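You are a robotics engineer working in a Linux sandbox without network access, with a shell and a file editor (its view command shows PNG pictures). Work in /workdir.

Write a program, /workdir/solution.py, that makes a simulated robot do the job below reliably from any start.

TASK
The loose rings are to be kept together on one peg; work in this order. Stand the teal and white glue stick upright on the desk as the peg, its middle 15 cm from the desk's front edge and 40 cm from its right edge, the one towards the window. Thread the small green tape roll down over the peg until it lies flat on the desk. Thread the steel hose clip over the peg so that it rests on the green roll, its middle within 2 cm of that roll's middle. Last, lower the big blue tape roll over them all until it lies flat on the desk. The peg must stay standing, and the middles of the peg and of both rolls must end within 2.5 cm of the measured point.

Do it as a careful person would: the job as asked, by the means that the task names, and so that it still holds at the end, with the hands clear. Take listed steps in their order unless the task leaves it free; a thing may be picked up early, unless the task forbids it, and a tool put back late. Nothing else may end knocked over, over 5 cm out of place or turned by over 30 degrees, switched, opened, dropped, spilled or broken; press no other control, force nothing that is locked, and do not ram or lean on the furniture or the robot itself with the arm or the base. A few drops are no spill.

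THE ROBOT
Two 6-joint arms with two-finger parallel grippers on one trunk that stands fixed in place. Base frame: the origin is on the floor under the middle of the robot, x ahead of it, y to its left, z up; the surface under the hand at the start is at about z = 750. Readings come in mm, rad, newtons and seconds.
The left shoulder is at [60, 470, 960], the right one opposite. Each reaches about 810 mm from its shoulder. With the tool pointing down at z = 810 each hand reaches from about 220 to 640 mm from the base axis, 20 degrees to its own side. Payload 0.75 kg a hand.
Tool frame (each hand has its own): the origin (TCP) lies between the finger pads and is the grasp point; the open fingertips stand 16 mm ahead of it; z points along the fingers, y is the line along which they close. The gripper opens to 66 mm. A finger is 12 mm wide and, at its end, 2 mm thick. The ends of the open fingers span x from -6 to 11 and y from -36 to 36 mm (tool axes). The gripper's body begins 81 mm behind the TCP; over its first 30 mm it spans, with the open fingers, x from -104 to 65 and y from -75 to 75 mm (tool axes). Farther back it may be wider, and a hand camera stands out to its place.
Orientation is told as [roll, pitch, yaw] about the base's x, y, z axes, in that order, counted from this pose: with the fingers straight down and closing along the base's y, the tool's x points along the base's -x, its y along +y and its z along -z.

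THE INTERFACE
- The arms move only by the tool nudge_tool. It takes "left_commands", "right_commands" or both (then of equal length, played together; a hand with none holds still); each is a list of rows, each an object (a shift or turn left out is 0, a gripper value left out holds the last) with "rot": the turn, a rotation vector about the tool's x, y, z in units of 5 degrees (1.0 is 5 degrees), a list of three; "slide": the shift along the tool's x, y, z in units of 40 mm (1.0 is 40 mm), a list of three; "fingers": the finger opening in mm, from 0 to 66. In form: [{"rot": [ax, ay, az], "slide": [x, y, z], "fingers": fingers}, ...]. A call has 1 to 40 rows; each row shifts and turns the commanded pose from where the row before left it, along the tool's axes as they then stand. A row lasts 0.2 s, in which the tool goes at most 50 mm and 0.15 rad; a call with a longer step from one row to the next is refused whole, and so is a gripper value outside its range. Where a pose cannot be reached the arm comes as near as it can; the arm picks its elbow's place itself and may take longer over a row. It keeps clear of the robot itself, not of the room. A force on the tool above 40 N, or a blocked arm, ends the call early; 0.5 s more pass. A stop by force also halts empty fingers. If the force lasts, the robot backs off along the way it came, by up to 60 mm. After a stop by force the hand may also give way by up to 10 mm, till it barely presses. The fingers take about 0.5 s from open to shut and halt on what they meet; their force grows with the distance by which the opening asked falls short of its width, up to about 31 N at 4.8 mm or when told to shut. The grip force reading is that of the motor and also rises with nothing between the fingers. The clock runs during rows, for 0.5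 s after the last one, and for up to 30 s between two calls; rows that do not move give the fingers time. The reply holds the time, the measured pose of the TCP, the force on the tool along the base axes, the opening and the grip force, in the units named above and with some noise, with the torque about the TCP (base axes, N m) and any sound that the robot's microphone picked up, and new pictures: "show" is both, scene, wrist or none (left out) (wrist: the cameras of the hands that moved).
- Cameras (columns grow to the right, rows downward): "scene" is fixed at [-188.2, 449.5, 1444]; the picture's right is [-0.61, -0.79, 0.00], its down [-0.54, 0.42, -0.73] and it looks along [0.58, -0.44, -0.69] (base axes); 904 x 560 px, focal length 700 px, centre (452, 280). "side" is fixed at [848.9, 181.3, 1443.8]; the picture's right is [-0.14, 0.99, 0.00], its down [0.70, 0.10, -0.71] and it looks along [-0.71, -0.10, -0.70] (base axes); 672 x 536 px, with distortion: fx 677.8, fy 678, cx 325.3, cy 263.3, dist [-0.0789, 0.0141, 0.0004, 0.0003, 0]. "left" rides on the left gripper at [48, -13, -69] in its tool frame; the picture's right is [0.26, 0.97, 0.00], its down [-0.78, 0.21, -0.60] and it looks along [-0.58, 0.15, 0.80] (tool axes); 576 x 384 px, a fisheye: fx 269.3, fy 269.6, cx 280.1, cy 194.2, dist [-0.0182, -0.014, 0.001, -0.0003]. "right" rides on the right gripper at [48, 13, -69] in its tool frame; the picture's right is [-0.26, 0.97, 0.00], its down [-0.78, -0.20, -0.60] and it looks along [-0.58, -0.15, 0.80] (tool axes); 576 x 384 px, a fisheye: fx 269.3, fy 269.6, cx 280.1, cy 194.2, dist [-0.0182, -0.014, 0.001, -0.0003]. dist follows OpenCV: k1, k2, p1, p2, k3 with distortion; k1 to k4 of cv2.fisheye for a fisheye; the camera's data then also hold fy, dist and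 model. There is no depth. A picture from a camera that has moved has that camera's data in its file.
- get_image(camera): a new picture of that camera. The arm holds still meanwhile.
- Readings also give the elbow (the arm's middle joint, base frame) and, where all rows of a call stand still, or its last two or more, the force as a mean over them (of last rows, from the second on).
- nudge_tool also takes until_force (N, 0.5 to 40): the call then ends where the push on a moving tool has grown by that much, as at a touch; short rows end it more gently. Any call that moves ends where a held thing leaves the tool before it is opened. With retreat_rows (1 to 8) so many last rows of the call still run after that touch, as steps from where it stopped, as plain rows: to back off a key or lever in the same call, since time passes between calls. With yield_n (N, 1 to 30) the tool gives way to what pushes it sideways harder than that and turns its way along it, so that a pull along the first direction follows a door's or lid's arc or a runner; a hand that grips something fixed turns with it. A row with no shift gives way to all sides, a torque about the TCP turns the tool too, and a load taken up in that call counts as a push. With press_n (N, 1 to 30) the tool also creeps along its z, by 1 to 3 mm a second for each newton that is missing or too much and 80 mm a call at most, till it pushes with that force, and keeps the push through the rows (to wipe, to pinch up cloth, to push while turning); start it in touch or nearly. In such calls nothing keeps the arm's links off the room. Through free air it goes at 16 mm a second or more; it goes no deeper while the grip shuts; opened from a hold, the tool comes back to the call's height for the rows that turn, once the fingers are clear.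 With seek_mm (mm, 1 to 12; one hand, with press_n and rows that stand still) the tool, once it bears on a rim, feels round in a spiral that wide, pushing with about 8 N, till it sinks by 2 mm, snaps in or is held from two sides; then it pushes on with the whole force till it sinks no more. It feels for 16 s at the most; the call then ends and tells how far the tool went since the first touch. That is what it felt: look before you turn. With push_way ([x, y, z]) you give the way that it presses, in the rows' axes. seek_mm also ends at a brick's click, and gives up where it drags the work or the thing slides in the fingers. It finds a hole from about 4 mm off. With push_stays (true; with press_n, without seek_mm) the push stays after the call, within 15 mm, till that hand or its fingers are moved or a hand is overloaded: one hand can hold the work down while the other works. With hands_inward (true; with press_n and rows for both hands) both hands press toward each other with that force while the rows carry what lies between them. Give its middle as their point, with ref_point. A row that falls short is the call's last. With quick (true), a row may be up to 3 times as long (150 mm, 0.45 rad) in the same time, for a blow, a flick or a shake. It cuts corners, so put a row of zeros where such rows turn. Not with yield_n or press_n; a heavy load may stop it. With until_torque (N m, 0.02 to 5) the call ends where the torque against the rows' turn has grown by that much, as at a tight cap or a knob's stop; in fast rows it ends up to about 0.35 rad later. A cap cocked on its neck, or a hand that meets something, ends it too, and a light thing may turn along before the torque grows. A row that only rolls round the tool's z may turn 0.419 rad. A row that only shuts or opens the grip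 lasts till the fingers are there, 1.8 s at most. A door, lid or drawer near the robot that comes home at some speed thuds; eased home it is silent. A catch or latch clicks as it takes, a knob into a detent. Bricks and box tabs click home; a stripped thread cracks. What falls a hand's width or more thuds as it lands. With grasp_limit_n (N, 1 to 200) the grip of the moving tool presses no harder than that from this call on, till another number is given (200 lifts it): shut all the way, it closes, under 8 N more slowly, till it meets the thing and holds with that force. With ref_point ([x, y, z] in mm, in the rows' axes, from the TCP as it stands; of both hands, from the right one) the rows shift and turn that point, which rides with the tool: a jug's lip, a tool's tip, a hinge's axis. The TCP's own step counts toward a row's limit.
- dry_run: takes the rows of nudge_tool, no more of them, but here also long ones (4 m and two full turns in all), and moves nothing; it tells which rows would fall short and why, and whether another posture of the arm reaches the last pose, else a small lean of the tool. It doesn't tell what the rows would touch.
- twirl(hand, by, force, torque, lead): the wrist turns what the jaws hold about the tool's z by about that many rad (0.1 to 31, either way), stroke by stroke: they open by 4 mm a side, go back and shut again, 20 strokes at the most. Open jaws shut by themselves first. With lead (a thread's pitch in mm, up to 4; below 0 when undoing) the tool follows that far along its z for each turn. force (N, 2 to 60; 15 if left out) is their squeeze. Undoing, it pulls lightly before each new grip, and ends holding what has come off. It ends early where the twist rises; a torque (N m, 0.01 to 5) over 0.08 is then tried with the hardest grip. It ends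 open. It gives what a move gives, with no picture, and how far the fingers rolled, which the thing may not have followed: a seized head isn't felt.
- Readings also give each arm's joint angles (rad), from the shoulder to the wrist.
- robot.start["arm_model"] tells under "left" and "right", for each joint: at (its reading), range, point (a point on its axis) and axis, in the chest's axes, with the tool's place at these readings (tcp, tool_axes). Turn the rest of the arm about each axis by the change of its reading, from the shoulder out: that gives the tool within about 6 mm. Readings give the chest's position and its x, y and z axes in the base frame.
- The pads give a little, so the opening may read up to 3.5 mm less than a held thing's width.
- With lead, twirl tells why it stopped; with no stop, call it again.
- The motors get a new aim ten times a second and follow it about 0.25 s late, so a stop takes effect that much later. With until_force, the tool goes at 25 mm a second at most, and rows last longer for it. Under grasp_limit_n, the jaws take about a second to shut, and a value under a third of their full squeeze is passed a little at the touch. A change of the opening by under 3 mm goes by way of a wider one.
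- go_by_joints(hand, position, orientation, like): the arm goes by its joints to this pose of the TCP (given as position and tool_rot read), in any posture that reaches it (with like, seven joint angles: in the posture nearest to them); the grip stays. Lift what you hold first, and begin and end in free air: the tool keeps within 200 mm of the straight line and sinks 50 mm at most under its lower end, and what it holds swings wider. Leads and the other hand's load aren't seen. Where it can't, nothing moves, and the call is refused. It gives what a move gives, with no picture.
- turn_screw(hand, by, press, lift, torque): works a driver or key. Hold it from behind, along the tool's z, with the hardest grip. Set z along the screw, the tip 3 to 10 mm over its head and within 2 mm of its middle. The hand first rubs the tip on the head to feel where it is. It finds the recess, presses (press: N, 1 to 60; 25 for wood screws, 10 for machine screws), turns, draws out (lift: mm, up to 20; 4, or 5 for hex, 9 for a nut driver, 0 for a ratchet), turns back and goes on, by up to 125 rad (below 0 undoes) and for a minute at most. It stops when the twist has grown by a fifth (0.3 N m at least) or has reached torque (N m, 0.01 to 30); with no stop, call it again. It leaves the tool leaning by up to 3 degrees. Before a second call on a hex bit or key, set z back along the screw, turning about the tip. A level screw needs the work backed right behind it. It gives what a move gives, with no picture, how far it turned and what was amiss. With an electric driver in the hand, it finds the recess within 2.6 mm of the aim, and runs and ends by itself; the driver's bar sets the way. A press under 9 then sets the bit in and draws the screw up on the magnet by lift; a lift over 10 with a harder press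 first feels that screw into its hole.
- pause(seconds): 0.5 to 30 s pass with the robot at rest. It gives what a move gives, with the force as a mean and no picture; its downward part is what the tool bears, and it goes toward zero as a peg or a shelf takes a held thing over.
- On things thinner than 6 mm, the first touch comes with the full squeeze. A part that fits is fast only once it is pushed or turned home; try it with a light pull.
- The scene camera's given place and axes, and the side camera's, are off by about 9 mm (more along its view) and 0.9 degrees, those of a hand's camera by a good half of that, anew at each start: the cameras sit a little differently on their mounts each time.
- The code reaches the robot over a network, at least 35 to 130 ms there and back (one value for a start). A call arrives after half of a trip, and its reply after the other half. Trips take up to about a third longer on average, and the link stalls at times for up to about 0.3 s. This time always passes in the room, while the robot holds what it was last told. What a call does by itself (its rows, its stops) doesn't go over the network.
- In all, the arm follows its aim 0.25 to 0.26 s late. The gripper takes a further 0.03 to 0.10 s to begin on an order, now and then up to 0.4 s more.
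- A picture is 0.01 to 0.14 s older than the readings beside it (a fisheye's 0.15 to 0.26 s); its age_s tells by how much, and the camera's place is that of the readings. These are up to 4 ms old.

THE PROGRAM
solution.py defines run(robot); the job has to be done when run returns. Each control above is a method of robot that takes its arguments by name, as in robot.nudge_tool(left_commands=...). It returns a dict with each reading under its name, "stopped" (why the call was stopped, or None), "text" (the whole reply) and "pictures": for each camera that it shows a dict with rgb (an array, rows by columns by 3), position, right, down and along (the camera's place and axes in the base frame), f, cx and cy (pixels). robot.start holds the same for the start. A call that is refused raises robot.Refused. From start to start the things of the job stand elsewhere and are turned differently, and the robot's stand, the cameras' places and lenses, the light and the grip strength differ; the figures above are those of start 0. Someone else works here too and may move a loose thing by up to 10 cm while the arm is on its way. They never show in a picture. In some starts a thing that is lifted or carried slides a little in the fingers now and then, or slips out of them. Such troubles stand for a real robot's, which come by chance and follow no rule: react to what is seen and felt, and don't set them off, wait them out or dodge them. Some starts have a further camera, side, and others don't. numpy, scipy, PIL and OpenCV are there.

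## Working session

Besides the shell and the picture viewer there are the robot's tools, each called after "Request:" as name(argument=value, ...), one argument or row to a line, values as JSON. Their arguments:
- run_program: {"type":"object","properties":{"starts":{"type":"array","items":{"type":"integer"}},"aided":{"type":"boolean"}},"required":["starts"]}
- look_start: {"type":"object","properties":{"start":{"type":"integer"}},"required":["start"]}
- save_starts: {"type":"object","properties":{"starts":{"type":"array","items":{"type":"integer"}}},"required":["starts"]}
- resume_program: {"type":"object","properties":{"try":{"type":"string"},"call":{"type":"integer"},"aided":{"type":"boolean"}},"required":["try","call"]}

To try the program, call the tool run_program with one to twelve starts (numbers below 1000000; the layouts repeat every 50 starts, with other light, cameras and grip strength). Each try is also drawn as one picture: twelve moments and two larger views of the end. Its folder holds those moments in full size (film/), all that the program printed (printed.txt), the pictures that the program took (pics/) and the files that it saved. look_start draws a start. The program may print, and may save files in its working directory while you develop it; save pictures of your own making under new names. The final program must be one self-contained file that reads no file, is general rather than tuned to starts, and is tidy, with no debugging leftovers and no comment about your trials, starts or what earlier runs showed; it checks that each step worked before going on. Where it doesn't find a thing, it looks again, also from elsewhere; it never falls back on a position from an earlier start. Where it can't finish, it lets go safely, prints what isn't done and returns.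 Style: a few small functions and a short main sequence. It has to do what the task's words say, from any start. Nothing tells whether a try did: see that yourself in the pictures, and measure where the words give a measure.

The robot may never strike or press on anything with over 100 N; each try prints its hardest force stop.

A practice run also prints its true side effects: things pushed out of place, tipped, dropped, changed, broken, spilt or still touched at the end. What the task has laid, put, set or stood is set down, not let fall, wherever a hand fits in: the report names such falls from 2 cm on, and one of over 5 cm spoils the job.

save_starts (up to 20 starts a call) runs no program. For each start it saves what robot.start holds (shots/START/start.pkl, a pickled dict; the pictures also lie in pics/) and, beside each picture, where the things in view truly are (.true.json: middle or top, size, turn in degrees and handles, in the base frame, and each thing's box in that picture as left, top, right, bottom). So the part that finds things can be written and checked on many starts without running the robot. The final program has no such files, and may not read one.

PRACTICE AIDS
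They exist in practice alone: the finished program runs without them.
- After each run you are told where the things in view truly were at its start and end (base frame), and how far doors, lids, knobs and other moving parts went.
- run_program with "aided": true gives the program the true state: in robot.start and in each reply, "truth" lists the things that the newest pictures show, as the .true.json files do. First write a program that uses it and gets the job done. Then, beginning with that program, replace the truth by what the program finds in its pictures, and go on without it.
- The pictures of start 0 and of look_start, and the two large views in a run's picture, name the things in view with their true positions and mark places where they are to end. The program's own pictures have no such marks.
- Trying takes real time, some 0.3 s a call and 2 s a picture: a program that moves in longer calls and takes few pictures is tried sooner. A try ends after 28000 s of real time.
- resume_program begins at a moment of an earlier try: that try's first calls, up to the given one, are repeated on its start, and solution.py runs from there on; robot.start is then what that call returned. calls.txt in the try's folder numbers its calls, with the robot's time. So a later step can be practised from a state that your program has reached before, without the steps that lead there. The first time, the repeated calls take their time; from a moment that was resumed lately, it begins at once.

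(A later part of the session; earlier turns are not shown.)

Request:
run_program(
  starts=[103,110,115,118,126,129,133,137,144,188],
  aided=false,
)

```text
start 103: the program ran to its end; ended at 51 s after 26 calls; force stops 0; side effects: none; picture: runs/041_start103/film.png
truly, at the start (base frame, mm): glue stick middle [461.0, 10.0, 798.0], turned 114.0 degrees; teal desk front strip top [385.0, 400.0, 750.0], turned -90.0 degrees; insulating tape middle [452.0, 128.0, 759.0], turned -140.0 degrees; hose clip middle [452.0, -196.0, 756.0], turned 102.0 degrees; masking tape middle [380.0, 349.0, 762.0], turned -172.0 degrees; mode dial middle [546.0, 181.0, 802.0], turned to 0.0 degrees (shut 0.0, open 60.0); blue-spot cap middle [561.0, 83.0, 821.0], turned -90.0 degrees; speed dial middle [546.0, 246.0, 802.0], turned to 90.0 degrees (shut 0.0, open 180.0); blue-topped cylinder middle [561.0, 83.0, 789.0], turned -90.0 degrees; green-spot cap middle [561.0, 11.0, 821.0], turned -40.0 degrees; emergency stop button middle [608.0, 179.0, 819.0], slid to 0.0 (shut 0.0, open 6.0); rear belt selector middle [546.0, 312.0, 802.0], turned to 0.0 degrees (shut -45.0, open 45.0); green-topped cylinder middle [561.0, 11.0, 789.0], turned -40.0 degrees; yellow-spot cap middle [629.0, 83.0, 821.0], turned 10.0 degrees; reset button middle [609.0, 230.0, 794.0], slid to -0.0 (shut 0.0, open 3.0); jog button middle [609.0, 265.0, 794.0], slid to -0.0 (shut 0.0, open 3.0)
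truly, at the end (base frame, mm): glue stick middle [461.0, 10.0, 798.0], turned 114.0 degrees; teal desk front strip top [385.0, 400.0, 750.0], turned -90.0 degrees; insulating tape middle [452.0, 128.0, 759.0], turned -140.0 degrees; hose clip middle [452.0, -196.0, 756.0], turned 102.0 degrees; masking tape middle [380.0, 349.0, 762.0], turned -172.0 degrees; front belt selector middle [546.0, 378.0, 802.0], turned to 0.0 degrees (shut -45.0, open 45.0); rear belt selector middle [546.0, 312.0, 802.0], turned to 0.0 degrees (shut -45.0, open 45.0); speed dial middle [546.0, 246.0, 802.0], turned to 90.0 degrees (shut 0.0, open 180.0); power switch middle [609.0, 390.0, 796.0], turned to 11.0 degrees (shut -11.0, open 11.0); mode dial middle [546.0, 181.0, 802.0], turned to 0.0 degrees (shut 0.0, open 60.0); speed table note middle [569.0, 479.0, 751.0]; jog button middle [609.0, 265.0, 794.0], slid to -0.0 (shut 0.0, open 3.0); reset button middle [609.0, 230.0, 794.0], slid to -0.0 (shut 0.0, open 3.0); reject bin middle [595.0, -235.0, 775.0], turned -90.0 degrees; emergency stop button middle [608.0, 179.0, 819.0], slid to 0.0 (shut 0.0, open 6.0); blue-spot cap middle [561.0, 83.0, 821.0], turned -90.0 degrees
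truly, parts that move: mode dial turns from 0 (shut) to 60 (open) degrees: 0 at the start, 0 to 0 on the way, 0 at the end; speed dial turns from 0 (shut) to 180 (open) degrees: 90 at the start, 90 to 90 on the way, 90 at the end; emergency stop button slides from 0 (shut) to 6 (open) mm: 0 at the start, 0 to 0 on the way, 0 at the end; rear belt selector turns from -45 (shut) to 45 (open) degrees: 0 at the start, 0 to 0 on the way, 0 at the end; reset button slides from 0 (shut) to 3 (open) mm: -0 at the start, -0 to -0 on the way, -0 at the end; jog button slides from 0 (shut) to 3 (open) mm: -0 at the start, -0 to -0 on the way, -0 at the end; front belt selector turns from -45 (shut) to 45 (open) degrees: 0 at the start, 0 to 0 on the way, 0 at the end; power switch turns from -11 (shut) to 11 (open) degrees: 11 at the start, 11 to 11 on the way, 11 at the end
Giving up: the desk's corner was not found.
Not in place: glue stick, green tape roll, hose clip, blue tape roll.

start 110: the program ran to its end; ended at 325 s after 204 calls; force stops 0; side effects: none; picture: runs/041_start110/film.png
truly, at the start (base frame, mm): glue stick middle [452.0, 29.0, 798.0], turned -167.0 degrees; teal desk front strip top [385.0, 400.0, 750.0], turned -90.0 degrees; insulating tape middle [377.0, 22.0, 759.0], turned 156.0 degrees; hose clip middle [466.0, -173.0, 756.0], turned -3.0 degrees; masking tape middle [379.0, 197.0, 762.0], turned 10.0 degrees; blue-spot cap middle [561.0, 83.0, 821.0], turned -90.0 degrees; green-spot cap middle [561.0, 11.0, 821.0], turned -40.0 degrees; mode dial middle [546.0, 181.0, 802.0], turned to 0.0 degrees (shut 0.0, open 60.0); pass bin middle [595.0, -105.0, 775.0], turned -90.0 degrees; blue-topped cylinder middle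 [561.0, 83.0, 789.0], turned -90.0 degrees; reject bin middle [595.0, -235.0, 775.0], turned -90.0 degrees; green-topped cylinder middle [561.0, 11.0, 789.0], turned -40.0 degrees; speed dial middle [546.0, 246.0, 802.0], turned to 90.0 degrees (shut 0.0, open 180.0); emergency stop button middle [608.0, 179.0, 819.0], slid to 0.0 (shut 0.0, open 6.0); orange-spot cap middle [629.0, 11.0, 821.0], turned 60.0 degrees; yellow-spot cap middle [629.0, 83.0, 821.0], turned 10.0 degrees
truly, at the end (base frame, mm): glue stick middle [403.0, -67.0, 798.0], turned -147.0 degrees; teal desk front strip top [385.0, 400.0, 750.0], turned -90.0 degrees; insulating tape middle [404.0, -69.0, 759.0], turned 159.0 degrees; hose clip middle [402.0, -71.0, 775.0], turned -13.0 degrees; masking tape middle [405.0, -68.0, 762.0], turned 15.0 degrees; front belt selector middle [546.0, 378.0, 802.0], turned to 0.0 degrees (shut -45.0, open 45.0); rear belt selector middle [546.0, 312.0, 802.0], turned to 0.0 degrees (shut -45.0, open 45.0); speed dial middle [546.0, 246.0, 802.0], turned to 90.0 degrees (shut 0.0, open 180.0); power switch middle [609.0, 390.0, 796.0], turned to 11.0 degrees (shut -11.0, open 11.0); mode dial middle [546.0, 181.0, 802.0], turned to 0.0 degrees (shut 0.0, open 60.0); speed table note middle [569.0, 479.0, 751.0]; jog button middle [609.0, 265.0, 794.0], slid to -0.0 (shut 0.0, open 3.0); reset button middle [609.0, 230.0, 794.0], slid to -0.0 (shut 0.0, open 3.0); reject bin middle [595.0, -235.0, 775.0], turned -90.0 degrees; emergency stop button middle [608.0, 179.0, 819.0], slid to 0.0 (shut 0.0, open 6.0); blue-spot cap middle [561.0, 83.0, 821.0], turned -90.0 degrees
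truly, parts that move: mode dial turns from 0 (shut) to 60 (open) degrees: 0 at the start, 0 to 0 on the way, 0 at the end; speed dial turns from 0 (shut) to 180 (open) degrees: 90 at the start, 90 to 90 on the way, 90 at the end; emergency stop button slides from 0 (shut) to 6 (open) mm: 0 at the start, 0 to 0 on the way, 0 at the end; front belt selector turns from -45 (shut) to 45 (open) degrees: 0 at the start, 0 to 0 on the way, 0 at the end; rear belt selector turns from -45 (shut) to 45 (open) degrees: 0 at the start, 0 to 0 on the way, 0 at the end; power switch turns from -11 (shut) to 11 (open) degrees: 11 at the start, 11 to 11 on the way, 11 at the end; jog button slides from 0 (shut) to 3 (open) mm: -0 at the start, -0 to -0 on the way, -0 at the end; reset button slides from 0 (shut) to 3 (open) mm: -0 at the start, -0 to -0 on the way, -0 at the end
Trying again: the blue tape roll slipped out of the fingers.
The peg stands with all three rings on it.

start 115: the program ran to its end; ended at 368 s after 243 calls; force stops 0; side effects: none; picture: runs/041_start115/film.png
truly, at the start (base frame, mm): glue stick middle [485.0, -33.0, 798.0], turned 62.0 degrees; teal desk front strip top [385.0, 400.0, 750.0], turned -90.0 degrees; insulating tape middle [353.0, 89.0, 759.0], turned 98.0 degrees; hose clip middle [347.0, -232.0, 756.0], turned -83.0 degrees; masking tape middle [444.0, 321.0, 762.0], turned 172.0 degrees; mode dial middle [546.0, 181.0, 802.0], turned to 0.0 degrees (shut 0.0, open 60.0); blue-spot cap middle [561.0, 83.0, 821.0], turned -90.0 degrees; speed dial middle [546.0, 246.0, 802.0], turned to 90.0 degrees (shut 0.0, open 180.0); emergency stop button middle [608.0, 179.0, 819.0], slid to 0.0 (shut 0.0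, open 6.0); blue-topped cylinder middle [561.0, 83.0, 789.0], turned -90.0 degrees; green-spot cap middle [561.0, 11.0, 821.0], turned -40.0 degrees; rear belt selector middle [546.0, 312.0, 802.0], turned to 0.0 degrees (shut -45.0, open 45.0); reset button middle [609.0, 230.0, 794.0], slid to -0.0 (shut 0.0, open 3.0); yellow-spot cap middle [629.0, 83.0, 821.0], turned 10.0 degrees; green-topped cylinder middle [561.0, 11.0, 789.0], turned -40.0 degrees; jog button middle [609.0, 265.0, 794.0], slid to -0.0 (shut 0.0, open 3.0)
truly, at the end (base frame, mm): glue stick middle [403.0, -66.0, 798.0], turned 82.0 degrees; teal desk front strip top [385.0, 400.0, 750.0], turned -90.0 degrees; insulating tape middle [402.0, -64.0, 759.0], turned 39.0 degrees; hose clip middle [398.0, -66.0, 775.0], turned -73.0 degrees; masking tape middle [406.0, -64.0, 762.0], turned -171.0 degrees; front belt selector middle [546.0, 378.0, 802.0], turned to 0.0 degrees (shut -45.0, open 45.0); rear belt selector middle [546.0, 312.0, 802.0], turned to 0.0 degrees (shut -45.0, open 45.0); speed dial middle [546.0, 246.0, 802.0], turned to 90.0 degrees (shut 0.0, open 180.0); power switch middle [609.0, 390.0, 796.0], turned to 11.0 degrees (shut -11.0, open 11.0); mode dial middle [546.0, 181.0, 802.0], turned to 0.0 degrees (shut 0.0, open 60.0); speed table note middle [569.0, 479.0, 751.0]; jog button middle [609.0, 265.0, 794.0], slid to -0.0 (shut 0.0, open 3.0); reject bin middle [595.0, -235.0, 775.0], turned -90.0 degrees; reset button middle [609.0, 230.0, 794.0], slid to -0.0 (shut 0.0, open 3.0); emergency stop button middle [608.0, 179.0, 819.0], slid to 0.0 (shut 0.0, open 6.0); blue-spot cap middle [561.0, 83.0, 821.0], turned -90.0 degrees
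truly, parts that move: mode dial turns from 0 (shut) to 60 (open) degrees: 0 at the start, 0 to 0 on the way, 0 at the end; speed dial turns from 0 (shut) to 180 (open) degrees: 90 at the start, 90 to 90 on the way, 90 at the end; emergency stop button slides from 0 (shut) to 6 (open) mm: 0 at the start, 0 to 0 on the way, 0 at the end; rear belt selector turns from -45 (shut) to 45 (open) degrees: 0 at the start, 0 to 0 on the way, 0 at the end; reset button slides from 0 (shut) to 3 (open) mm: -0 at the start, -0 to -0 on the way, -0 at the end; jog button slides from 0 (shut) to 3 (open) mm: -0 at the start, -0 to -0 on the way, -0 at the end; front belt selector turns from -45 (shut) to 45 (open) degrees: 0 at the start, 0 to 0 on the way, 0 at the end; power switch turns from -11 (shut) to 11 (open) degrees: 11 at the start, 11 to 11 on the way, 11 at the end
Trying again: the blue tape roll slipped out of the fingers.
The peg stands with all three rings on it.

start 118: the program ran to its end; ended at 379 s after 232 calls; force stops 0; side effects: none; picture: runs/041_start118/film.png
truly, at the start (base frame, mm): glue stick middle [489.0, 20.0, 798.0], turned -151.0 degrees; teal desk front strip top [385.0, 400.0, 750.0], turned -90.0 degrees; insulating tape middle [331.0, 96.0, 759.0], turned 9.0 degrees; hose clip middle [374.0, -261.0, 756.0], turned -133.0 degrees; masking tape middle [347.0, 219.0, 762.0], turned -66.0 degrees; reject bin middle [595.0, -235.0, 775.0], turned -90.0 degrees; blue-spot cap middle [561.0, 83.0, 821.0], turned -90.0 degrees; pass bin middle [595.0, -105.0, 775.0], turned -90.0 degrees; mode dial middle [546.0, 181.0, 802.0], turned to 0.0 degrees (shut 0.0, open 60.0); green-spot cap middle [561.0, 11.0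, 821.0], turned -40.0 degrees; blue-topped cylinder middle [561.0, 83.0, 789.0], turned -90.0 degrees; speed dial middle [546.0, 246.0, 802.0], turned to 90.0 degrees (shut 0.0, open 180.0); green-topped cylinder middle [561.0, 11.0, 789.0], turned -40.0 degrees; emergency stop button middle [608.0, 179.0, 819.0], slid to 0.0 (shut 0.0, open 6.0); yellow-spot cap middle [629.0, 83.0, 821.0], turned 10.0 degrees; orange-spot cap middle [629.0, 11.0, 821.0], turned 60.0 degrees
truly, at the end (base frame, mm): glue stick middle [403.0, -68.0, 798.0], turned -161.0 degrees; teal desk front strip top [385.0, 400.0, 750.0], turned -90.0 degrees; insulating tape middle [404.0, -68.0, 759.0], turned -40.0 degrees; hose clip middle [400.0, -69.0, 775.0], turned -73.0 degrees; masking tape middle [401.0, -65.0, 762.0], turned -165.0 degrees; front belt selector middle [546.0, 378.0, 802.0], turned to 0.0 degrees (shut -45.0, open 45.0); rear belt selector middle [546.0, 312.0, 802.0], turned to 0.0 degrees (shut -45.0, open 45.0); speed dial middle [546.0, 246.0, 802.0], turned to 90.0 degrees (shut 0.0, open 180.0); power switch middle [609.0, 390.0, 796.0], turned to 11.0 degrees (shut -11.0, open 11.0); mode dial middle [546.0, 181.0, 802.0], turned to 0.0 degrees (shut 0.0, open 60.0); speed table note middle [569.0, 479.0, 751.0]; jog button middle [609.0, 265.0, 794.0], slid to -0.0 (shut 0.0, open 3.0); reset button middle [609.0, 230.0, 794.0], slid to -0.0 (shut 0.0, open 3.0); reject bin middle [595.0, -235.0, 775.0], turned -90.0 degrees; emergency stop button middle [608.0, 179.0, 819.0], slid to 0.0 (shut 0.0, open 6.0); blue-spot cap middle [561.0, 83.0, 821.0], turned -90.0 degrees
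truly, parts that move: mode dial turns from 0 (shut) to 60 (open) degrees: 0 at the start, 0 to 0 on the way, 0 at the end; speed dial turns from 0 (shut) to 180 (open) degrees: 90 at the start, 90 to 90 on the way, 90 at the end; emergency stop button slides from 0 (shut) to 6 (open) mm: 0 at the start, 0 to 0 on the way, 0 at the end; rear belt selector turns from -45 (shut) to 45 (open) degrees: 0 at the start, 0 to 0 on the way, 0 at the end; jog button slides from 0 (shut) to 3 (open) mm: -0 at the start, -0 to -0 on the way, -0 at the end; reset button slides from 0 (shut) to 3 (open) mm: -0 at the start, -0 to -0 on the way, -0 at the end; front belt selector turns from -45 (shut) to 45 (open) degrees: 0 at the start, 0 to 0 on the way, 0 at the end; power switch turns from -11 (shut) to 11 (open) degrees: 11 at the start, 11 to 11 on the way, 11 at the end
Trying again: the green tape roll is not where it was.
The peg stands with all three rings on it.

start 126: the program ran to its end; ended at 429 s after 265 calls; force stops 0; side effects: none; picture: runs/041_start126/film.png
truly, at the start (base frame, mm): glue stick middle [424.0, 56.0, 798.0], turned -58.0 degrees; teal desk front strip top [385.0, 400.0, 750.0], turned -90.0 degrees; insulating tape middle [421.0, 156.0, 759.0], turned -106.0 degrees; hose clip middle [313.0, -216.0, 756.0], turned -139.0 degrees; masking tape middle [443.0, 270.0, 762.0], turned 179.0 degrees; mode dial middle [546.0, 181.0, 802.0], turned to 0.0 degrees (shut 0.0, open 60.0); speed dial middle [546.0, 246.0, 802.0], turned to 90.0 degrees (shut 0.0, open 180.0); blue-spot cap middle [561.0, 83.0, 821.0], turned -90.0 degrees; rear belt selector middle [546.0, 312.0, 802.0], turned to 0.0 degrees (shut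 -45.0, open 45.0); emergency stop button middle [608.0, 179.0, 819.0], slid to 0.0 (shut 0.0, open 6.0); blue-topped cylinder middle [561.0, 83.0, 789.0], turned -90.0 degrees; reset button middle [609.0, 230.0, 794.0], slid to -0.0 (shut 0.0, open 3.0); front belt selector middle [546.0, 378.0, 802.0], turned to 0.0 degrees (shut -45.0, open 45.0); green-spot cap middle [561.0, 11.0, 821.0], turned -40.0 degrees; jog button middle [609.0, 265.0, 794.0], slid to -0.0 (shut 0.0, open 3.0); yellow-spot cap middle [629.0, 83.0, 821.0], turned 10.0 degrees
truly, at the end (base frame, mm): glue stick middle [401.0, -70.0, 798.0], turned -51.0 degrees; teal desk front strip top [385.0, 400.0, 750.0], turned -90.0 degrees; insulating tape middle [398.0, -68.0, 759.0], turned -133.0 degrees; hose clip middle [396.0, -70.0, 775.0], turned -73.0 degrees; masking tape middle [402.0, -69.0, 762.0], turned -168.0 degrees; front belt selector middle [546.0, 378.0, 802.0], turned to 0.0 degrees (shut -45.0, open 45.0); rear belt selector middle [546.0, 312.0, 802.0], turned to 0.0 degrees (shut -45.0, open 45.0); speed dial middle [546.0, 246.0, 802.0], turned to 90.0 degrees (shut 0.0, open 180.0); power switch middle [609.0, 390.0, 796.0], turned to 11.0 degrees (shut -11.0, open 11.0); mode dial middle [546.0, 181.0, 802.0], turned to 0.0 degrees (shut 0.0, open 60.0); speed table note middle [569.0, 479.0, 751.0]; reject bin middle [595.0, -235.0, 775.0], turned -90.0 degrees; jog button middle [609.0, 265.0, 794.0], slid to -0.0 (shut 0.0, open 3.0); reset button middle [609.0, 230.0, 794.0], slid to -0.0 (shut 0.0, open 3.0); emergency stop button middle [608.0, 179.0, 819.0], slid to 0.0 (shut 0.0, open 6.0); blue-spot cap middle [561.0, 83.0, 821.0], turned -90.0 degrees
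truly, parts that move: mode dial turns from 0 (shut) to 60 (open) degrees: 0 at the start, 0 to 0 on the way, 0 at the end; speed dial turns from 0 (shut) to 180 (open) degrees: 90 at the start, 90 to 90 on the way, 90 at the end; rear belt selector turns from -45 (shut) to 45 (open) degrees: 0 at the start, 0 to 0 on the way, 0 at the end; emergency stop button slides from 0 (shut) to 6 (open) mm: 0 at the start, 0 to 0 on the way, 0 at the end; reset button slides from 0 (shut) to 3 (open) mm: -0 at the start, -0 to -0 on the way, -0 at the end; front belt selector turns from -45 (shut) to 45 (open) degrees: 0 at the start, 0 to 0 on the way, 0 at the end; jog button slides from 0 (shut) to 3 (open) mm: -0 at the start, -0 to -0 on the way, -0 at the end; power switch turns from -11 (shut) to 11 (open) degrees: 11 at the start, 11 to 11 on the way, 11 at the end
Trying again: the green tape roll is not where it was.
The peg stands with all three rings on it.

start 129: the program ran to its end; ended at 582 s after 388 calls; force stops 0; side effects: none; picture: runs/041_start129/film.png
truly, at the start (base frame, mm): glue stick middle [438.0, 159.0, 798.0], turned -58.0 degrees; teal desk front strip top [385.0, 450.0, 750.0], turned -90.0 degrees; insulating tape middle [412.0, 64.0, 759.0], turned 69.0 degrees; hose clip middle [397.0, -168.0, 756.0], turned -176.0 degrees; masking tape middle [299.0, 378.0, 762.0], turned 11.0 degrees; mode dial middle [546.0, 231.0, 802.0], turned to 0.0 degrees (shut 0.0, open 60.0); blue-spot cap middle [561.0, 133.0, 821.0], turned -90.0 degrees; speed dial middle [546.0, 296.0, 802.0], turned to 90.0 degrees (shut 0.0, open 180.0); emergency stop button middle [608.0, 229.0, 819.0], slid to 0.0 (shut 0.0, open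 6.0); rear belt selector middle [546.0, 362.0, 802.0], turned to 0.0 degrees (shut -45.0, open 45.0); blue-topped cylinder middle [561.0, 133.0, 789.0], turned -90.0 degrees; green-spot cap middle [561.0, 61.0, 821.0], turned -40.0 degrees; reset button middle [609.0, 280.0, 794.0], slid to -0.0 (shut 0.0, open 3.0); yellow-spot cap middle [629.0, 133.0, 821.0], turned 10.0 degrees; green-topped cylinder middle [561.0, 61.0, 789.0], turned -40.0 degrees; jog button middle [609.0, 315.0, 794.0], slid to -0.0 (shut 0.0, open 3.0)
truly, at the end (base frame, mm): glue stick middle [403.0, -20.0, 798.0], turned -83.0 degrees; teal desk front strip top [385.0, 450.0, 750.0], turned -90.0 degrees; insulating tape middle [406.0, -19.0, 759.0], turned 47.0 degrees; hose clip middle [404.0, -17.0, 775.0], turned 164.0 degrees; masking tape middle [403.0, -17.0, 762.0], turned -8.0 degrees; rear belt selector middle [546.0, 362.0, 802.0], turned to 0.0 degrees (shut -45.0, open 45.0); front belt selector middle [546.0, 428.0, 802.0], turned to 0.0 degrees (shut -45.0, open 45.0); speed dial middle [546.0, 296.0, 802.0], turned to 90.0 degrees (shut 0.0, open 180.0); mode dial middle [546.0, 231.0, 802.0], turned to 0.0 degrees (shut 0.0, open 60.0); power switch middle [609.0, 440.0, 796.0], turned to 11.0 degrees (shut -11.0, open 11.0); jog button middle [609.0, 315.0, 794.0], slid to -0.0 (shut 0.0, open 3.0); reset button middle [609.0, 280.0, 794.0], slid to -0.0 (shut 0.0, open 3.0); emergency stop button middle [608.0, 229.0, 819.0], slid to 0.0 (shut 0.0, open 6.0); speed table note middle [569.0, 529.0, 751.0]; blue-spot cap middle [561.0, 133.0, 821.0], turned -90.0 degrees; blue-topped cylinder middle [561.0, 133.0, 789.0], turned -90.0 degrees
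truly, parts that move: mode dial turns from 0 (shut) to 60 (open) degrees: 0 at the start, 0 to 0 on the way, 0 at the end; speed dial turns from 0 (shut) to 180 (open) degrees: 90 at the start, 90 to 90 on the way, 90 at the end; emergency stop button slides from 0 (shut) to 6 (open) mm: 0 at the start, 0 to 0 on the way, 0 at the end; rear belt selector turns from -45 (shut) to 45 (open) degrees: 0 at the start, 0 to 0 on the way, 0 at the end; reset button slides from 0 (shut) to 3 (open) mm: -0 at the start, -0 to -0 on the way, -0 at the end; jog button slides from 0 (shut) to 3 (open) mm: -0 at the start, -0 to -0 on the way, -0 at the end; front belt selector turns from -45 (shut) to 45 (open) degrees: 0 at the start, 0 to 0 on the way, 0 at the end; power switch turns from -11 (shut) to 11 (open) degrees: 11 at the start, 11 to 11 on the way, 11 at the end
Trying again: something is in the left hand's way.
Trying again: something is in the left hand's way.
Trying again: the hose clip lies otherwise than planned.
Trying again: the hose clip lies otherwise than planned.
Trying again: the hose clip lies otherwise than planned.
Trying again: the blue tape roll lies otherwise than planned.
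Trying again: the blue tape roll slipped out of the fingers.
The peg stands with all three rings on it.

start 133: the program ran to its end; ended at 453 s after 293 calls; force stops 0; side effects: none; picture: runs/041_start133/film.png
truly, at the start (base frame, mm): glue stick middle [487.0, 83.0, 798.0], turned -132.0 degrees; teal desk front strip top [385.0, 350.0, 750.0], turned -90.0 degrees; insulating tape middle [378.0, -40.0, 759.0], turned -88.0 degrees; hose clip middle [452.0, -208.0, 756.0], turned -73.0 degrees; masking tape middle [386.0, 229.0, 762.0], turned -147.0 degrees; reject bin middle [595.0, -285.0, 775.0], turned -90.0 degrees; pass bin middle [595.0, -155.0, 775.0], turned -90.0 degrees; green-spot cap middle [561.0, -39.0, 821.0], turned -40.0 degrees; green-topped cylinder middle [561.0, -39.0, 789.0], turned -40.0 degrees; mode dial middle [546.0, 131.0, 802.0], turned to 0.0 degrees (shut 0.0, open 60.0); orange-spot cap middle [629.0, -39.0, 821.0], turned 60.0 degrees; blue-spot cap middle [561.0, 33.0, 821.0], turned -90.0 degrees; speed dial middle [546.0, 196.0, 802.0], turned to 90.0 degrees (shut 0.0, open 180.0); orange-topped cylinder middle [629.0, -39.0, 789.0], turned 60.0 degrees; blue-topped cylinder middle [561.0, 33.0, 789.0], turned -90.0 degrees; emergency stop button middle [608.0, 129.0, 819.0], slid to 0.0 (shut 0.0, open 6.0)
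truly, at the end (base frame, mm): glue stick middle [402.0, -118.0, 798.0], turned 148.0 degrees; teal desk front strip top [385.0, 350.0, 750.0], turned -90.0 degrees; insulating tape middle [404.0, -116.0, 759.0], turned -68.0 degrees; hose clip middle [398.0, -121.0, 775.0], turned -79.0 degrees; masking tape middle [405.0, -114.0, 762.0], turned 123.0 degrees; front belt selector middle [546.0, 328.0, 802.0], turned to 0.0 degrees (shut -45.0, open 45.0); rear belt selector middle [546.0, 262.0, 802.0], turned to 0.0 degrees (shut -45.0, open 45.0); speed dial middle [546.0, 196.0, 802.0], turned to 90.0 degrees (shut 0.0, open 180.0); speed table note middle [569.0, 429.0, 751.0]; power switch middle [609.0, 340.0, 796.0], turned to 11.0 degrees (shut -11.0, open 11.0); reject bin middle [595.0, -285.0, 775.0], turned -90.0 degrees; mode dial middle [546.0, 131.0, 802.0], turned to 0.0 degrees (shut 0.0, open 60.0); jog button middle [609.0, 215.0, 794.0], slid to -0.0 (shut 0.0, open 3.0); reset button middle [609.0, 180.0, 794.0], slid to -0.0 (shut 0.0, open 3.0); front drive wheel middle [641.0, 534.0, 801.0], turned to 0.0 degrees (shut 0.0, open 360.0); sensor lead middle [634.0, 522.0, 759.0]
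truly, parts that move: mode dial turns from 0 (shut) to 60 (open) degrees: 0 at the start, 0 to 0 on the way, 0 at the end; speed dial turns from 0 (shut) to 180 (open) degrees: 90 at the start, 90 to 90 on the way, 90 at the end; emergency stop button slides from 0 (shut) to 6 (open) mm: 0 at the start, 0 to 0 on the way, 0 at the end; front belt selector turns from -45 (shut) to 45 (open) degrees: 0 at the start, 0 to 0 on the way, 0 at the end; rear belt selector turns from -45 (shut) to 45 (open) degrees: 0 at the start, 0 to 0 on the way, 0 at the end; power switch turns from -11 (shut) to 11 (open) degrees: 11 at the start, 11 to 11 on the way, 11 at the end; jog button slides from 0 (shut) to 3 (open) mm: -0 at the start, -0 to -0 on the way, -0 at the end; reset button slides from 0 (shut) to 3 (open) mm: -0 at the start, -0 to -0 on the way, -0 at the end
Trying again: the hose clip is not where it was.
The peg stands with all three rings on it.

start 137: the program ran to its end; ended at 378 s after 245 calls; force stops 0; side effects: none; picture: runs/041_start137/film.png
truly, at the start (base frame, mm): glue stick middle [488.0, 127.0, 798.0], turned -31.0 degrees; teal desk front strip top [385.0, 450.0, 750.0], turned -90.0 degrees; insulating tape middle [331.0, -15.0, 759.0], turned 1.0 degrees; hose clip middle [459.0, -160.0, 756.0], turned -95.0 degrees; masking tape middle [388.0, 365.0, 762.0], turned 82.0 degrees; blue-spot cap middle [561.0, 133.0, 821.0], turned -90.0 degrees; mode dial middle [546.0, 231.0, 802.0], turned to 0.0 degrees (shut 0.0, open 60.0); speed dial middle [546.0, 296.0, 802.0], turned to 90.0 degrees (shut 0.0, open 180.0); blue-topped cylinder middle [561.0, 133.0, 789.0], turned -90.0 degrees; green-spot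 cap middle [561.0, 61.0, 821.0], turned -40.0 degrees; emergency stop button middle [608.0, 229.0, 819.0], slid to 0.0 (shut 0.0, open 6.0); green-topped cylinder middle [561.0, 61.0, 789.0], turned -40.0 degrees; yellow-spot cap middle [629.0, 133.0, 821.0], turned 10.0 degrees; rear belt selector middle [546.0, 362.0, 802.0], turned to 0.0 degrees (shut -45.0, open 45.0); reset button middle [609.0, 280.0, 794.0], slid to -0.0 (shut 0.0, open 3.0); grey test piece tray middle [595.0, 97.0, 759.0], turned -90.0 degrees
truly, at the end (base frame, mm): glue stick middle [404.0, -16.0, 798.0], turned -90.0 degrees; teal desk front strip top [385.0, 450.0, 750.0], turned -90.0 degrees; insulating tape middle [406.0, -18.0, 759.0], turned 5.0 degrees; hose clip middle [402.0, -20.0, 775.0], turned -61.0 degrees; masking tape middle [404.0, -15.0, 762.0], turned -14.0 degrees; rear belt selector middle [546.0, 362.0, 802.0], turned to 0.0 degrees (shut -45.0, open 45.0); front belt selector middle [546.0, 428.0, 802.0], turned to 0.0 degrees (shut -45.0, open 45.0); speed dial middle [546.0, 296.0, 802.0], turned to 90.0 degrees (shut 0.0, open 180.0); mode dial middle [546.0, 231.0, 802.0], turned to 0.0 degrees (shut 0.0, open 60.0); power switch middle [609.0, 440.0, 796.0], turned to 11.0 degrees (shut -11.0, open 11.0); jog button middle [609.0, 315.0, 794.0], slid to -0.0 (shut 0.0, open 3.0); reset button middle [609.0, 280.0, 794.0], slid to -0.0 (shut 0.0, open 3.0); emergency stop button middle [608.0, 229.0, 819.0], slid to 0.0 (shut 0.0, open 6.0); speed table note middle [569.0, 529.0, 751.0]; blue-spot cap middle [561.0, 133.0, 821.0], turned -90.0 degrees; reject bin middle [595.0, -185.0, 775.0], turned -90.0 degrees
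truly, parts that move: mode dial turns from 0 (shut) to 60 (open) degrees: 0 at the start, 0 to 0 on the way, 0 at the end; speed dial turns from 0 (shut) to 180 (open) degrees: 90 at the start, 90 to 90 on the way, 90 at the end; emergency stop button slides from 0 (shut) to 6 (open) mm: 0 at the start, 0 to 0 on the way, 0 at the end; rear belt selector turns from -45 (shut) to 45 (open) degrees: 0 at the start, 0 to 0 on the way, 0 at the end; reset button slides from 0 (shut) to 3 (open) mm: -0 at the start, -0 to -0 on the way, -0 at the end; front belt selector turns from -45 (shut) to 45 (open) degrees: 0 at the start, 0 to 0 on the way, 0 at the end; power switch turns from -11 (shut) to 11 (open) degrees: 11 at the start, 11 to 11 on the way, 11 at the end; jog button slides from 0 (shut) to 3 (open) mm: -0 at the start, -0 to -0 on the way, -0 at the end
The peg stands with all three rings on it.

start 144: the program ran to its end; ended at 371 s after 232 calls; force stops 0; side effects: none; picture: runs/041_start144/film.png
truly, at the start (base frame, mm): glue stick middle [487.0, 41.0, 798.0], turned 155.0 degrees; teal desk front strip top [385.0, 400.0, 750.0], turned -90.0 degrees; insulating tape middle [329.0, 87.0, 759.0], turned -161.0 degrees; hose clip middle [325.0, -234.0, 756.0], turned 149.0 degrees; masking tape middle [358.0, 351.0, 762.0], turned -6.0 degrees; rear belt selector middle [546.0, 312.0, 802.0], turned to 0.0 degrees (shut -45.0, open 45.0); speed dial middle [546.0, 246.0, 802.0], turned to 90.0 degrees (shut 0.0, open 180.0); front belt selector middle [546.0, 378.0, 802.0], turned to 0.0 degrees (shut -45.0, open 45.0); mode dial middle [546.0, 181.0, 802.0], turned to 0.0 degrees (shut 0.0, open 60.0); jog button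 middle [609.0, 265.0, 794.0], slid to -0.0 (shut 0.0, open 3.0); reset button middle [609.0, 230.0, 794.0], slid to -0.0 (shut 0.0, open 3.0); emergency stop button middle [608.0, 179.0, 819.0], slid to 0.0 (shut 0.0, open 6.0); power switch middle [609.0, 390.0, 796.0], turned to 11.0 degrees (shut -11.0, open 11.0); blue-spot cap middle [561.0, 83.0, 821.0], turned -90.0 degrees; blue-topped cylinder middle [561.0, 83.0, 789.0], turned -90.0 degrees; yellow-spot cap middle [629.0, 83.0, 821.0], turned 10.0 degrees
truly, at the end (base frame, mm): glue stick middle [403.0, -66.0, 798.0], turned -127.0 degrees; teal desk front strip top [385.0, 400.0, 750.0], turned -90.0 degrees; insulating tape middle [401.0, -63.0, 759.0], turned 119.0 degrees; hose clip middle [404.0, -61.0, 775.0], turned 154.0 degrees; masking tape middle [406.0, -66.0, 762.0], turned 44.0 degrees; front belt selector middle [546.0, 378.0, 802.0], turned to 0.0 degrees (shut -45.0, open 45.0); rear belt selector middle [546.0, 312.0, 802.0], turned to 0.0 degrees (shut -45.0, open 45.0); speed dial middle [546.0, 246.0, 802.0], turned to 90.0 degrees (shut 0.0, open 180.0); power switch middle [609.0, 390.0, 796.0], turned to 11.0 degrees (shut -11.0, open 11.0); mode dial middle [546.0, 181.0, 802.0], turned to 0.0 degrees (shut 0.0, open 60.0); speed table note middle [569.0, 479.0, 751.0]; jog button middle [609.0, 265.0, 794.0], slid to -0.0 (shut 0.0, open 3.0); reset button middle [609.0, 230.0, 794.0], slid to -0.0 (shut 0.0, open 3.0); reject bin middle [595.0, -235.0, 775.0], turned -90.0 degrees; emergency stop button middle [608.0, 179.0, 819.0], slid to 0.0 (shut 0.0, open 6.0); blue-spot cap middle [561.0, 83.0, 821.0], turned -90.0 degrees
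truly, parts that move: rear belt selector turns from -45 (shut) to 45 (open) degrees: 0 at the start, 0 to 0 on the way, 0 at the end; speed dial turns from 0 (shut) to 180 (open) degrees: 90 at the start, 90 to 90 on the way, 90 at the end; front belt selector turns from -45 (shut) to 45 (open) degrees: 0 at the start, 0 to 0 on the way, 0 at the end; mode dial turns from 0 (shut) to 60 (open) degrees: 0 at the start, 0 to 0 on the way, 0 at the end; jog button slides from 0 (shut) to 3 (open) mm: -0 at the start, -0 to -0 on the way, -0 at the end; reset button slides from 0 (shut) to 3 (open) mm: -0 at the start, -0 to -0 on the way, -0 at the end; emergency stop button slides from 0 (shut) to 6 (open) mm: 0 at the start, 0 to 0 on the way, 0 at the end; power switch turns from -11 (shut) to 11 (open) degrees: 11 at the start, 11 to 11 on the way, 11 at the end
Trying again: the glue stick lies otherwise than planned.
Trying again: the blue tape roll lies otherwise than planned.
The peg stands with all three rings on it.

start 188: the program ran to its end; ended at 473 s after 295 calls; force stops 0; side effects: none; picture: runs/041_start188/film.png
truly, at the start (base frame, mm): glue stick middle [488.0, 89.0, 798.0], turned 15.0 degrees; teal desk front strip top [385.0, 400.0, 750.0], turned -90.0 degrees; insulating tape middle [347.0, 47.0, 759.0], turned -19.0 degrees; hose clip middle [462.0, -223.0, 756.0], turned -95.0 degrees; masking tape middle [443.0, 240.0, 762.0], turned -10.0 degrees; green-spot cap middle [561.0, 11.0, 821.0], turned -40.0 degrees; blue-spot cap middle [561.0, 83.0, 821.0], turned -90.0 degrees; pass bin middle [595.0, -105.0, 775.0], turned -90.0 degrees; reject bin middle [595.0, -235.0, 775.0], turned -90.0 degrees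; mode dial middle [546.0, 181.0, 802.0], turned to 0.0 degrees (shut 0.0, open 60.0); green-topped cylinder middle [561.0, 11.0, 789.0], turned -40.0 degrees; blue-topped cylinder middle [561.0, 83.0, 789.0], turned -90.0 degrees; speed dial middle [546.0, 246.0, 802.0], turned to 90.0 degrees (shut 0.0, open 180.0); orange-spot cap middle [629.0, 11.0, 821.0], turned 60.0 degrees; emergency stop button middle [608.0, 179.0, 819.0], slid to 0.0 (shut 0.0, open 6.0); yellow-spot cap middle [629.0, 83.0, 821.0], turned 10.0 degrees
truly, at the end (base frame, mm): glue stick middle [403.0, -69.0, 798.0], turned -55.0 degrees; teal desk front strip top [385.0, 400.0, 750.0], turned -90.0 degrees; insulating tape middle [405.0, -68.0, 759.0], turned -60.0 degrees; hose clip middle [400.0, -72.0, 775.0], turned -51.0 degrees; masking tape middle [406.0, -65.0, 762.0], turned -161.0 degrees; front belt selector middle [546.0, 378.0, 802.0], turned to 0.0 degrees (shut -45.0, open 45.0); rear belt selector middle [546.0, 312.0, 802.0], turned to 0.0 degrees (shut -45.0, open 45.0); speed dial middle [546.0, 246.0, 802.0], turned to 90.0 degrees (shut 0.0, open 180.0); power switch middle [609.0, 390.0, 796.0], turned to 11.0 degrees (shut -11.0, open 11.0); mode dial middle [546.0, 181.0, 802.0], turned to 0.0 degrees (shut 0.0, open 60.0); speed table note middle [569.0, 479.0, 751.0]; jog button middle [609.0, 265.0, 794.0], slid to -0.0 (shut 0.0, open 3.0); reset button middle [609.0, 230.0, 794.0], slid to -0.0 (shut 0.0, open 3.0); reject bin middle [595.0, -235.0, 775.0], turned -90.0 degrees; emergency stop button middle [608.0, 179.0, 819.0], slid to 0.0 (shut 0.0, open 6.0); blue-spot cap middle [561.0, 83.0, 821.0], turned -90.0 degrees
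truly, parts that move: mode dial turns from 0 (shut) to 60 (open) degrees: 0 at the start, 0 to 0 on the way, 0 at the end; speed dial turns from 0 (shut) to 180 (open) degrees: 90 at the start, 90 to 90 on the way, 90 at the end; emergency stop button slides from 0 (shut) to 6 (open) mm: 0 at the start, 0 to 0 on the way, 0 at the end; front belt selector turns from -45 (shut) to 45 (open) degrees: 0 at the start, 0 to 0 on the way, 0 at the end; rear belt selector turns from -45 (shut) to 45 (open) degrees: 0 at the start, 0 to 0 on the way, 0 at the end; power switch turns from -11 (shut) to 11 (open) degrees: 11 at the start, 11 to 11 on the way, 11 at the end; jog button slides from 0 (shut) to 3 (open) mm: -0 at the start, -0 to -0 on the way, -0 at the end; reset button slides from 0 (shut) to 3 (open) mm: -0 at the start, -0 to -0 on the way, -0 at the end
Trying again: the blue tape roll slipped out of the fingers.
The peg stands with all three rings on it.
```

```bash
cd /workdir && cmp solution.py old/final_041.py; ls runs/041_start103 runs/041_start103/pics; cat runs/041_start103/printed.txt; cat runs/041_start103/calls.txt
```

```text
runs/041_start103:
calls.txt
film
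film.png
pics
printed.txt
solution.py

runs/041_start103/pics:
000_left.json
000_left.png
000_right.json
000_right.png
000_scene.json
000_scene.png
000_side.json
000_side.png
004_right.json
004_right.png
006_right.json
006_right.png
009_right.json
009_right.png
011_right.json
011_right.png
014_right.json
014_right.png
016_right.json
016_right.png
019_right.json
019_right.png
021_right.json
021_right.png
024_right.json
024_right.png
026_right.json
026_right.png
029_right.json
029_right.png
031_right.json
031_right.png
Giving up: the desk's corner was not found.
Not in place: glue stick, green tape roll, hose clip, blue tape roll.
1 3.5 s nudge_tool
2 8.5 s nudge_tool
3 9.3 s nudge_tool
4 11.8 s nudge_tool
5 12.6 s nudge_tool
6 15.7 s nudge_tool
7 16.4 s nudge_tool
8 18.8 s nudge_tool
9 19.5 s nudge_tool
10 21.8 s nudge_tool
11 22.6 s nudge_tool
12 25.9 s nudge_tool
13 26.7 s nudge_tool
14 29.0 s nudge_tool
15 29.8 s nudge_tool
16 32.5 s nudge_tool
17 33.3 s nudge_tool
18 36.5 s nudge_tool
19 37.2 s nudge_tool
20 39.6 s nudge_tool
21 40.3 s nudge_tool
22 42.3 s nudge_tool
23 43.0 s nudge_tool
24 46.3 s nudge_tool
25 47.0 s nudge_tool
26 51.5 s nudge_tool
```

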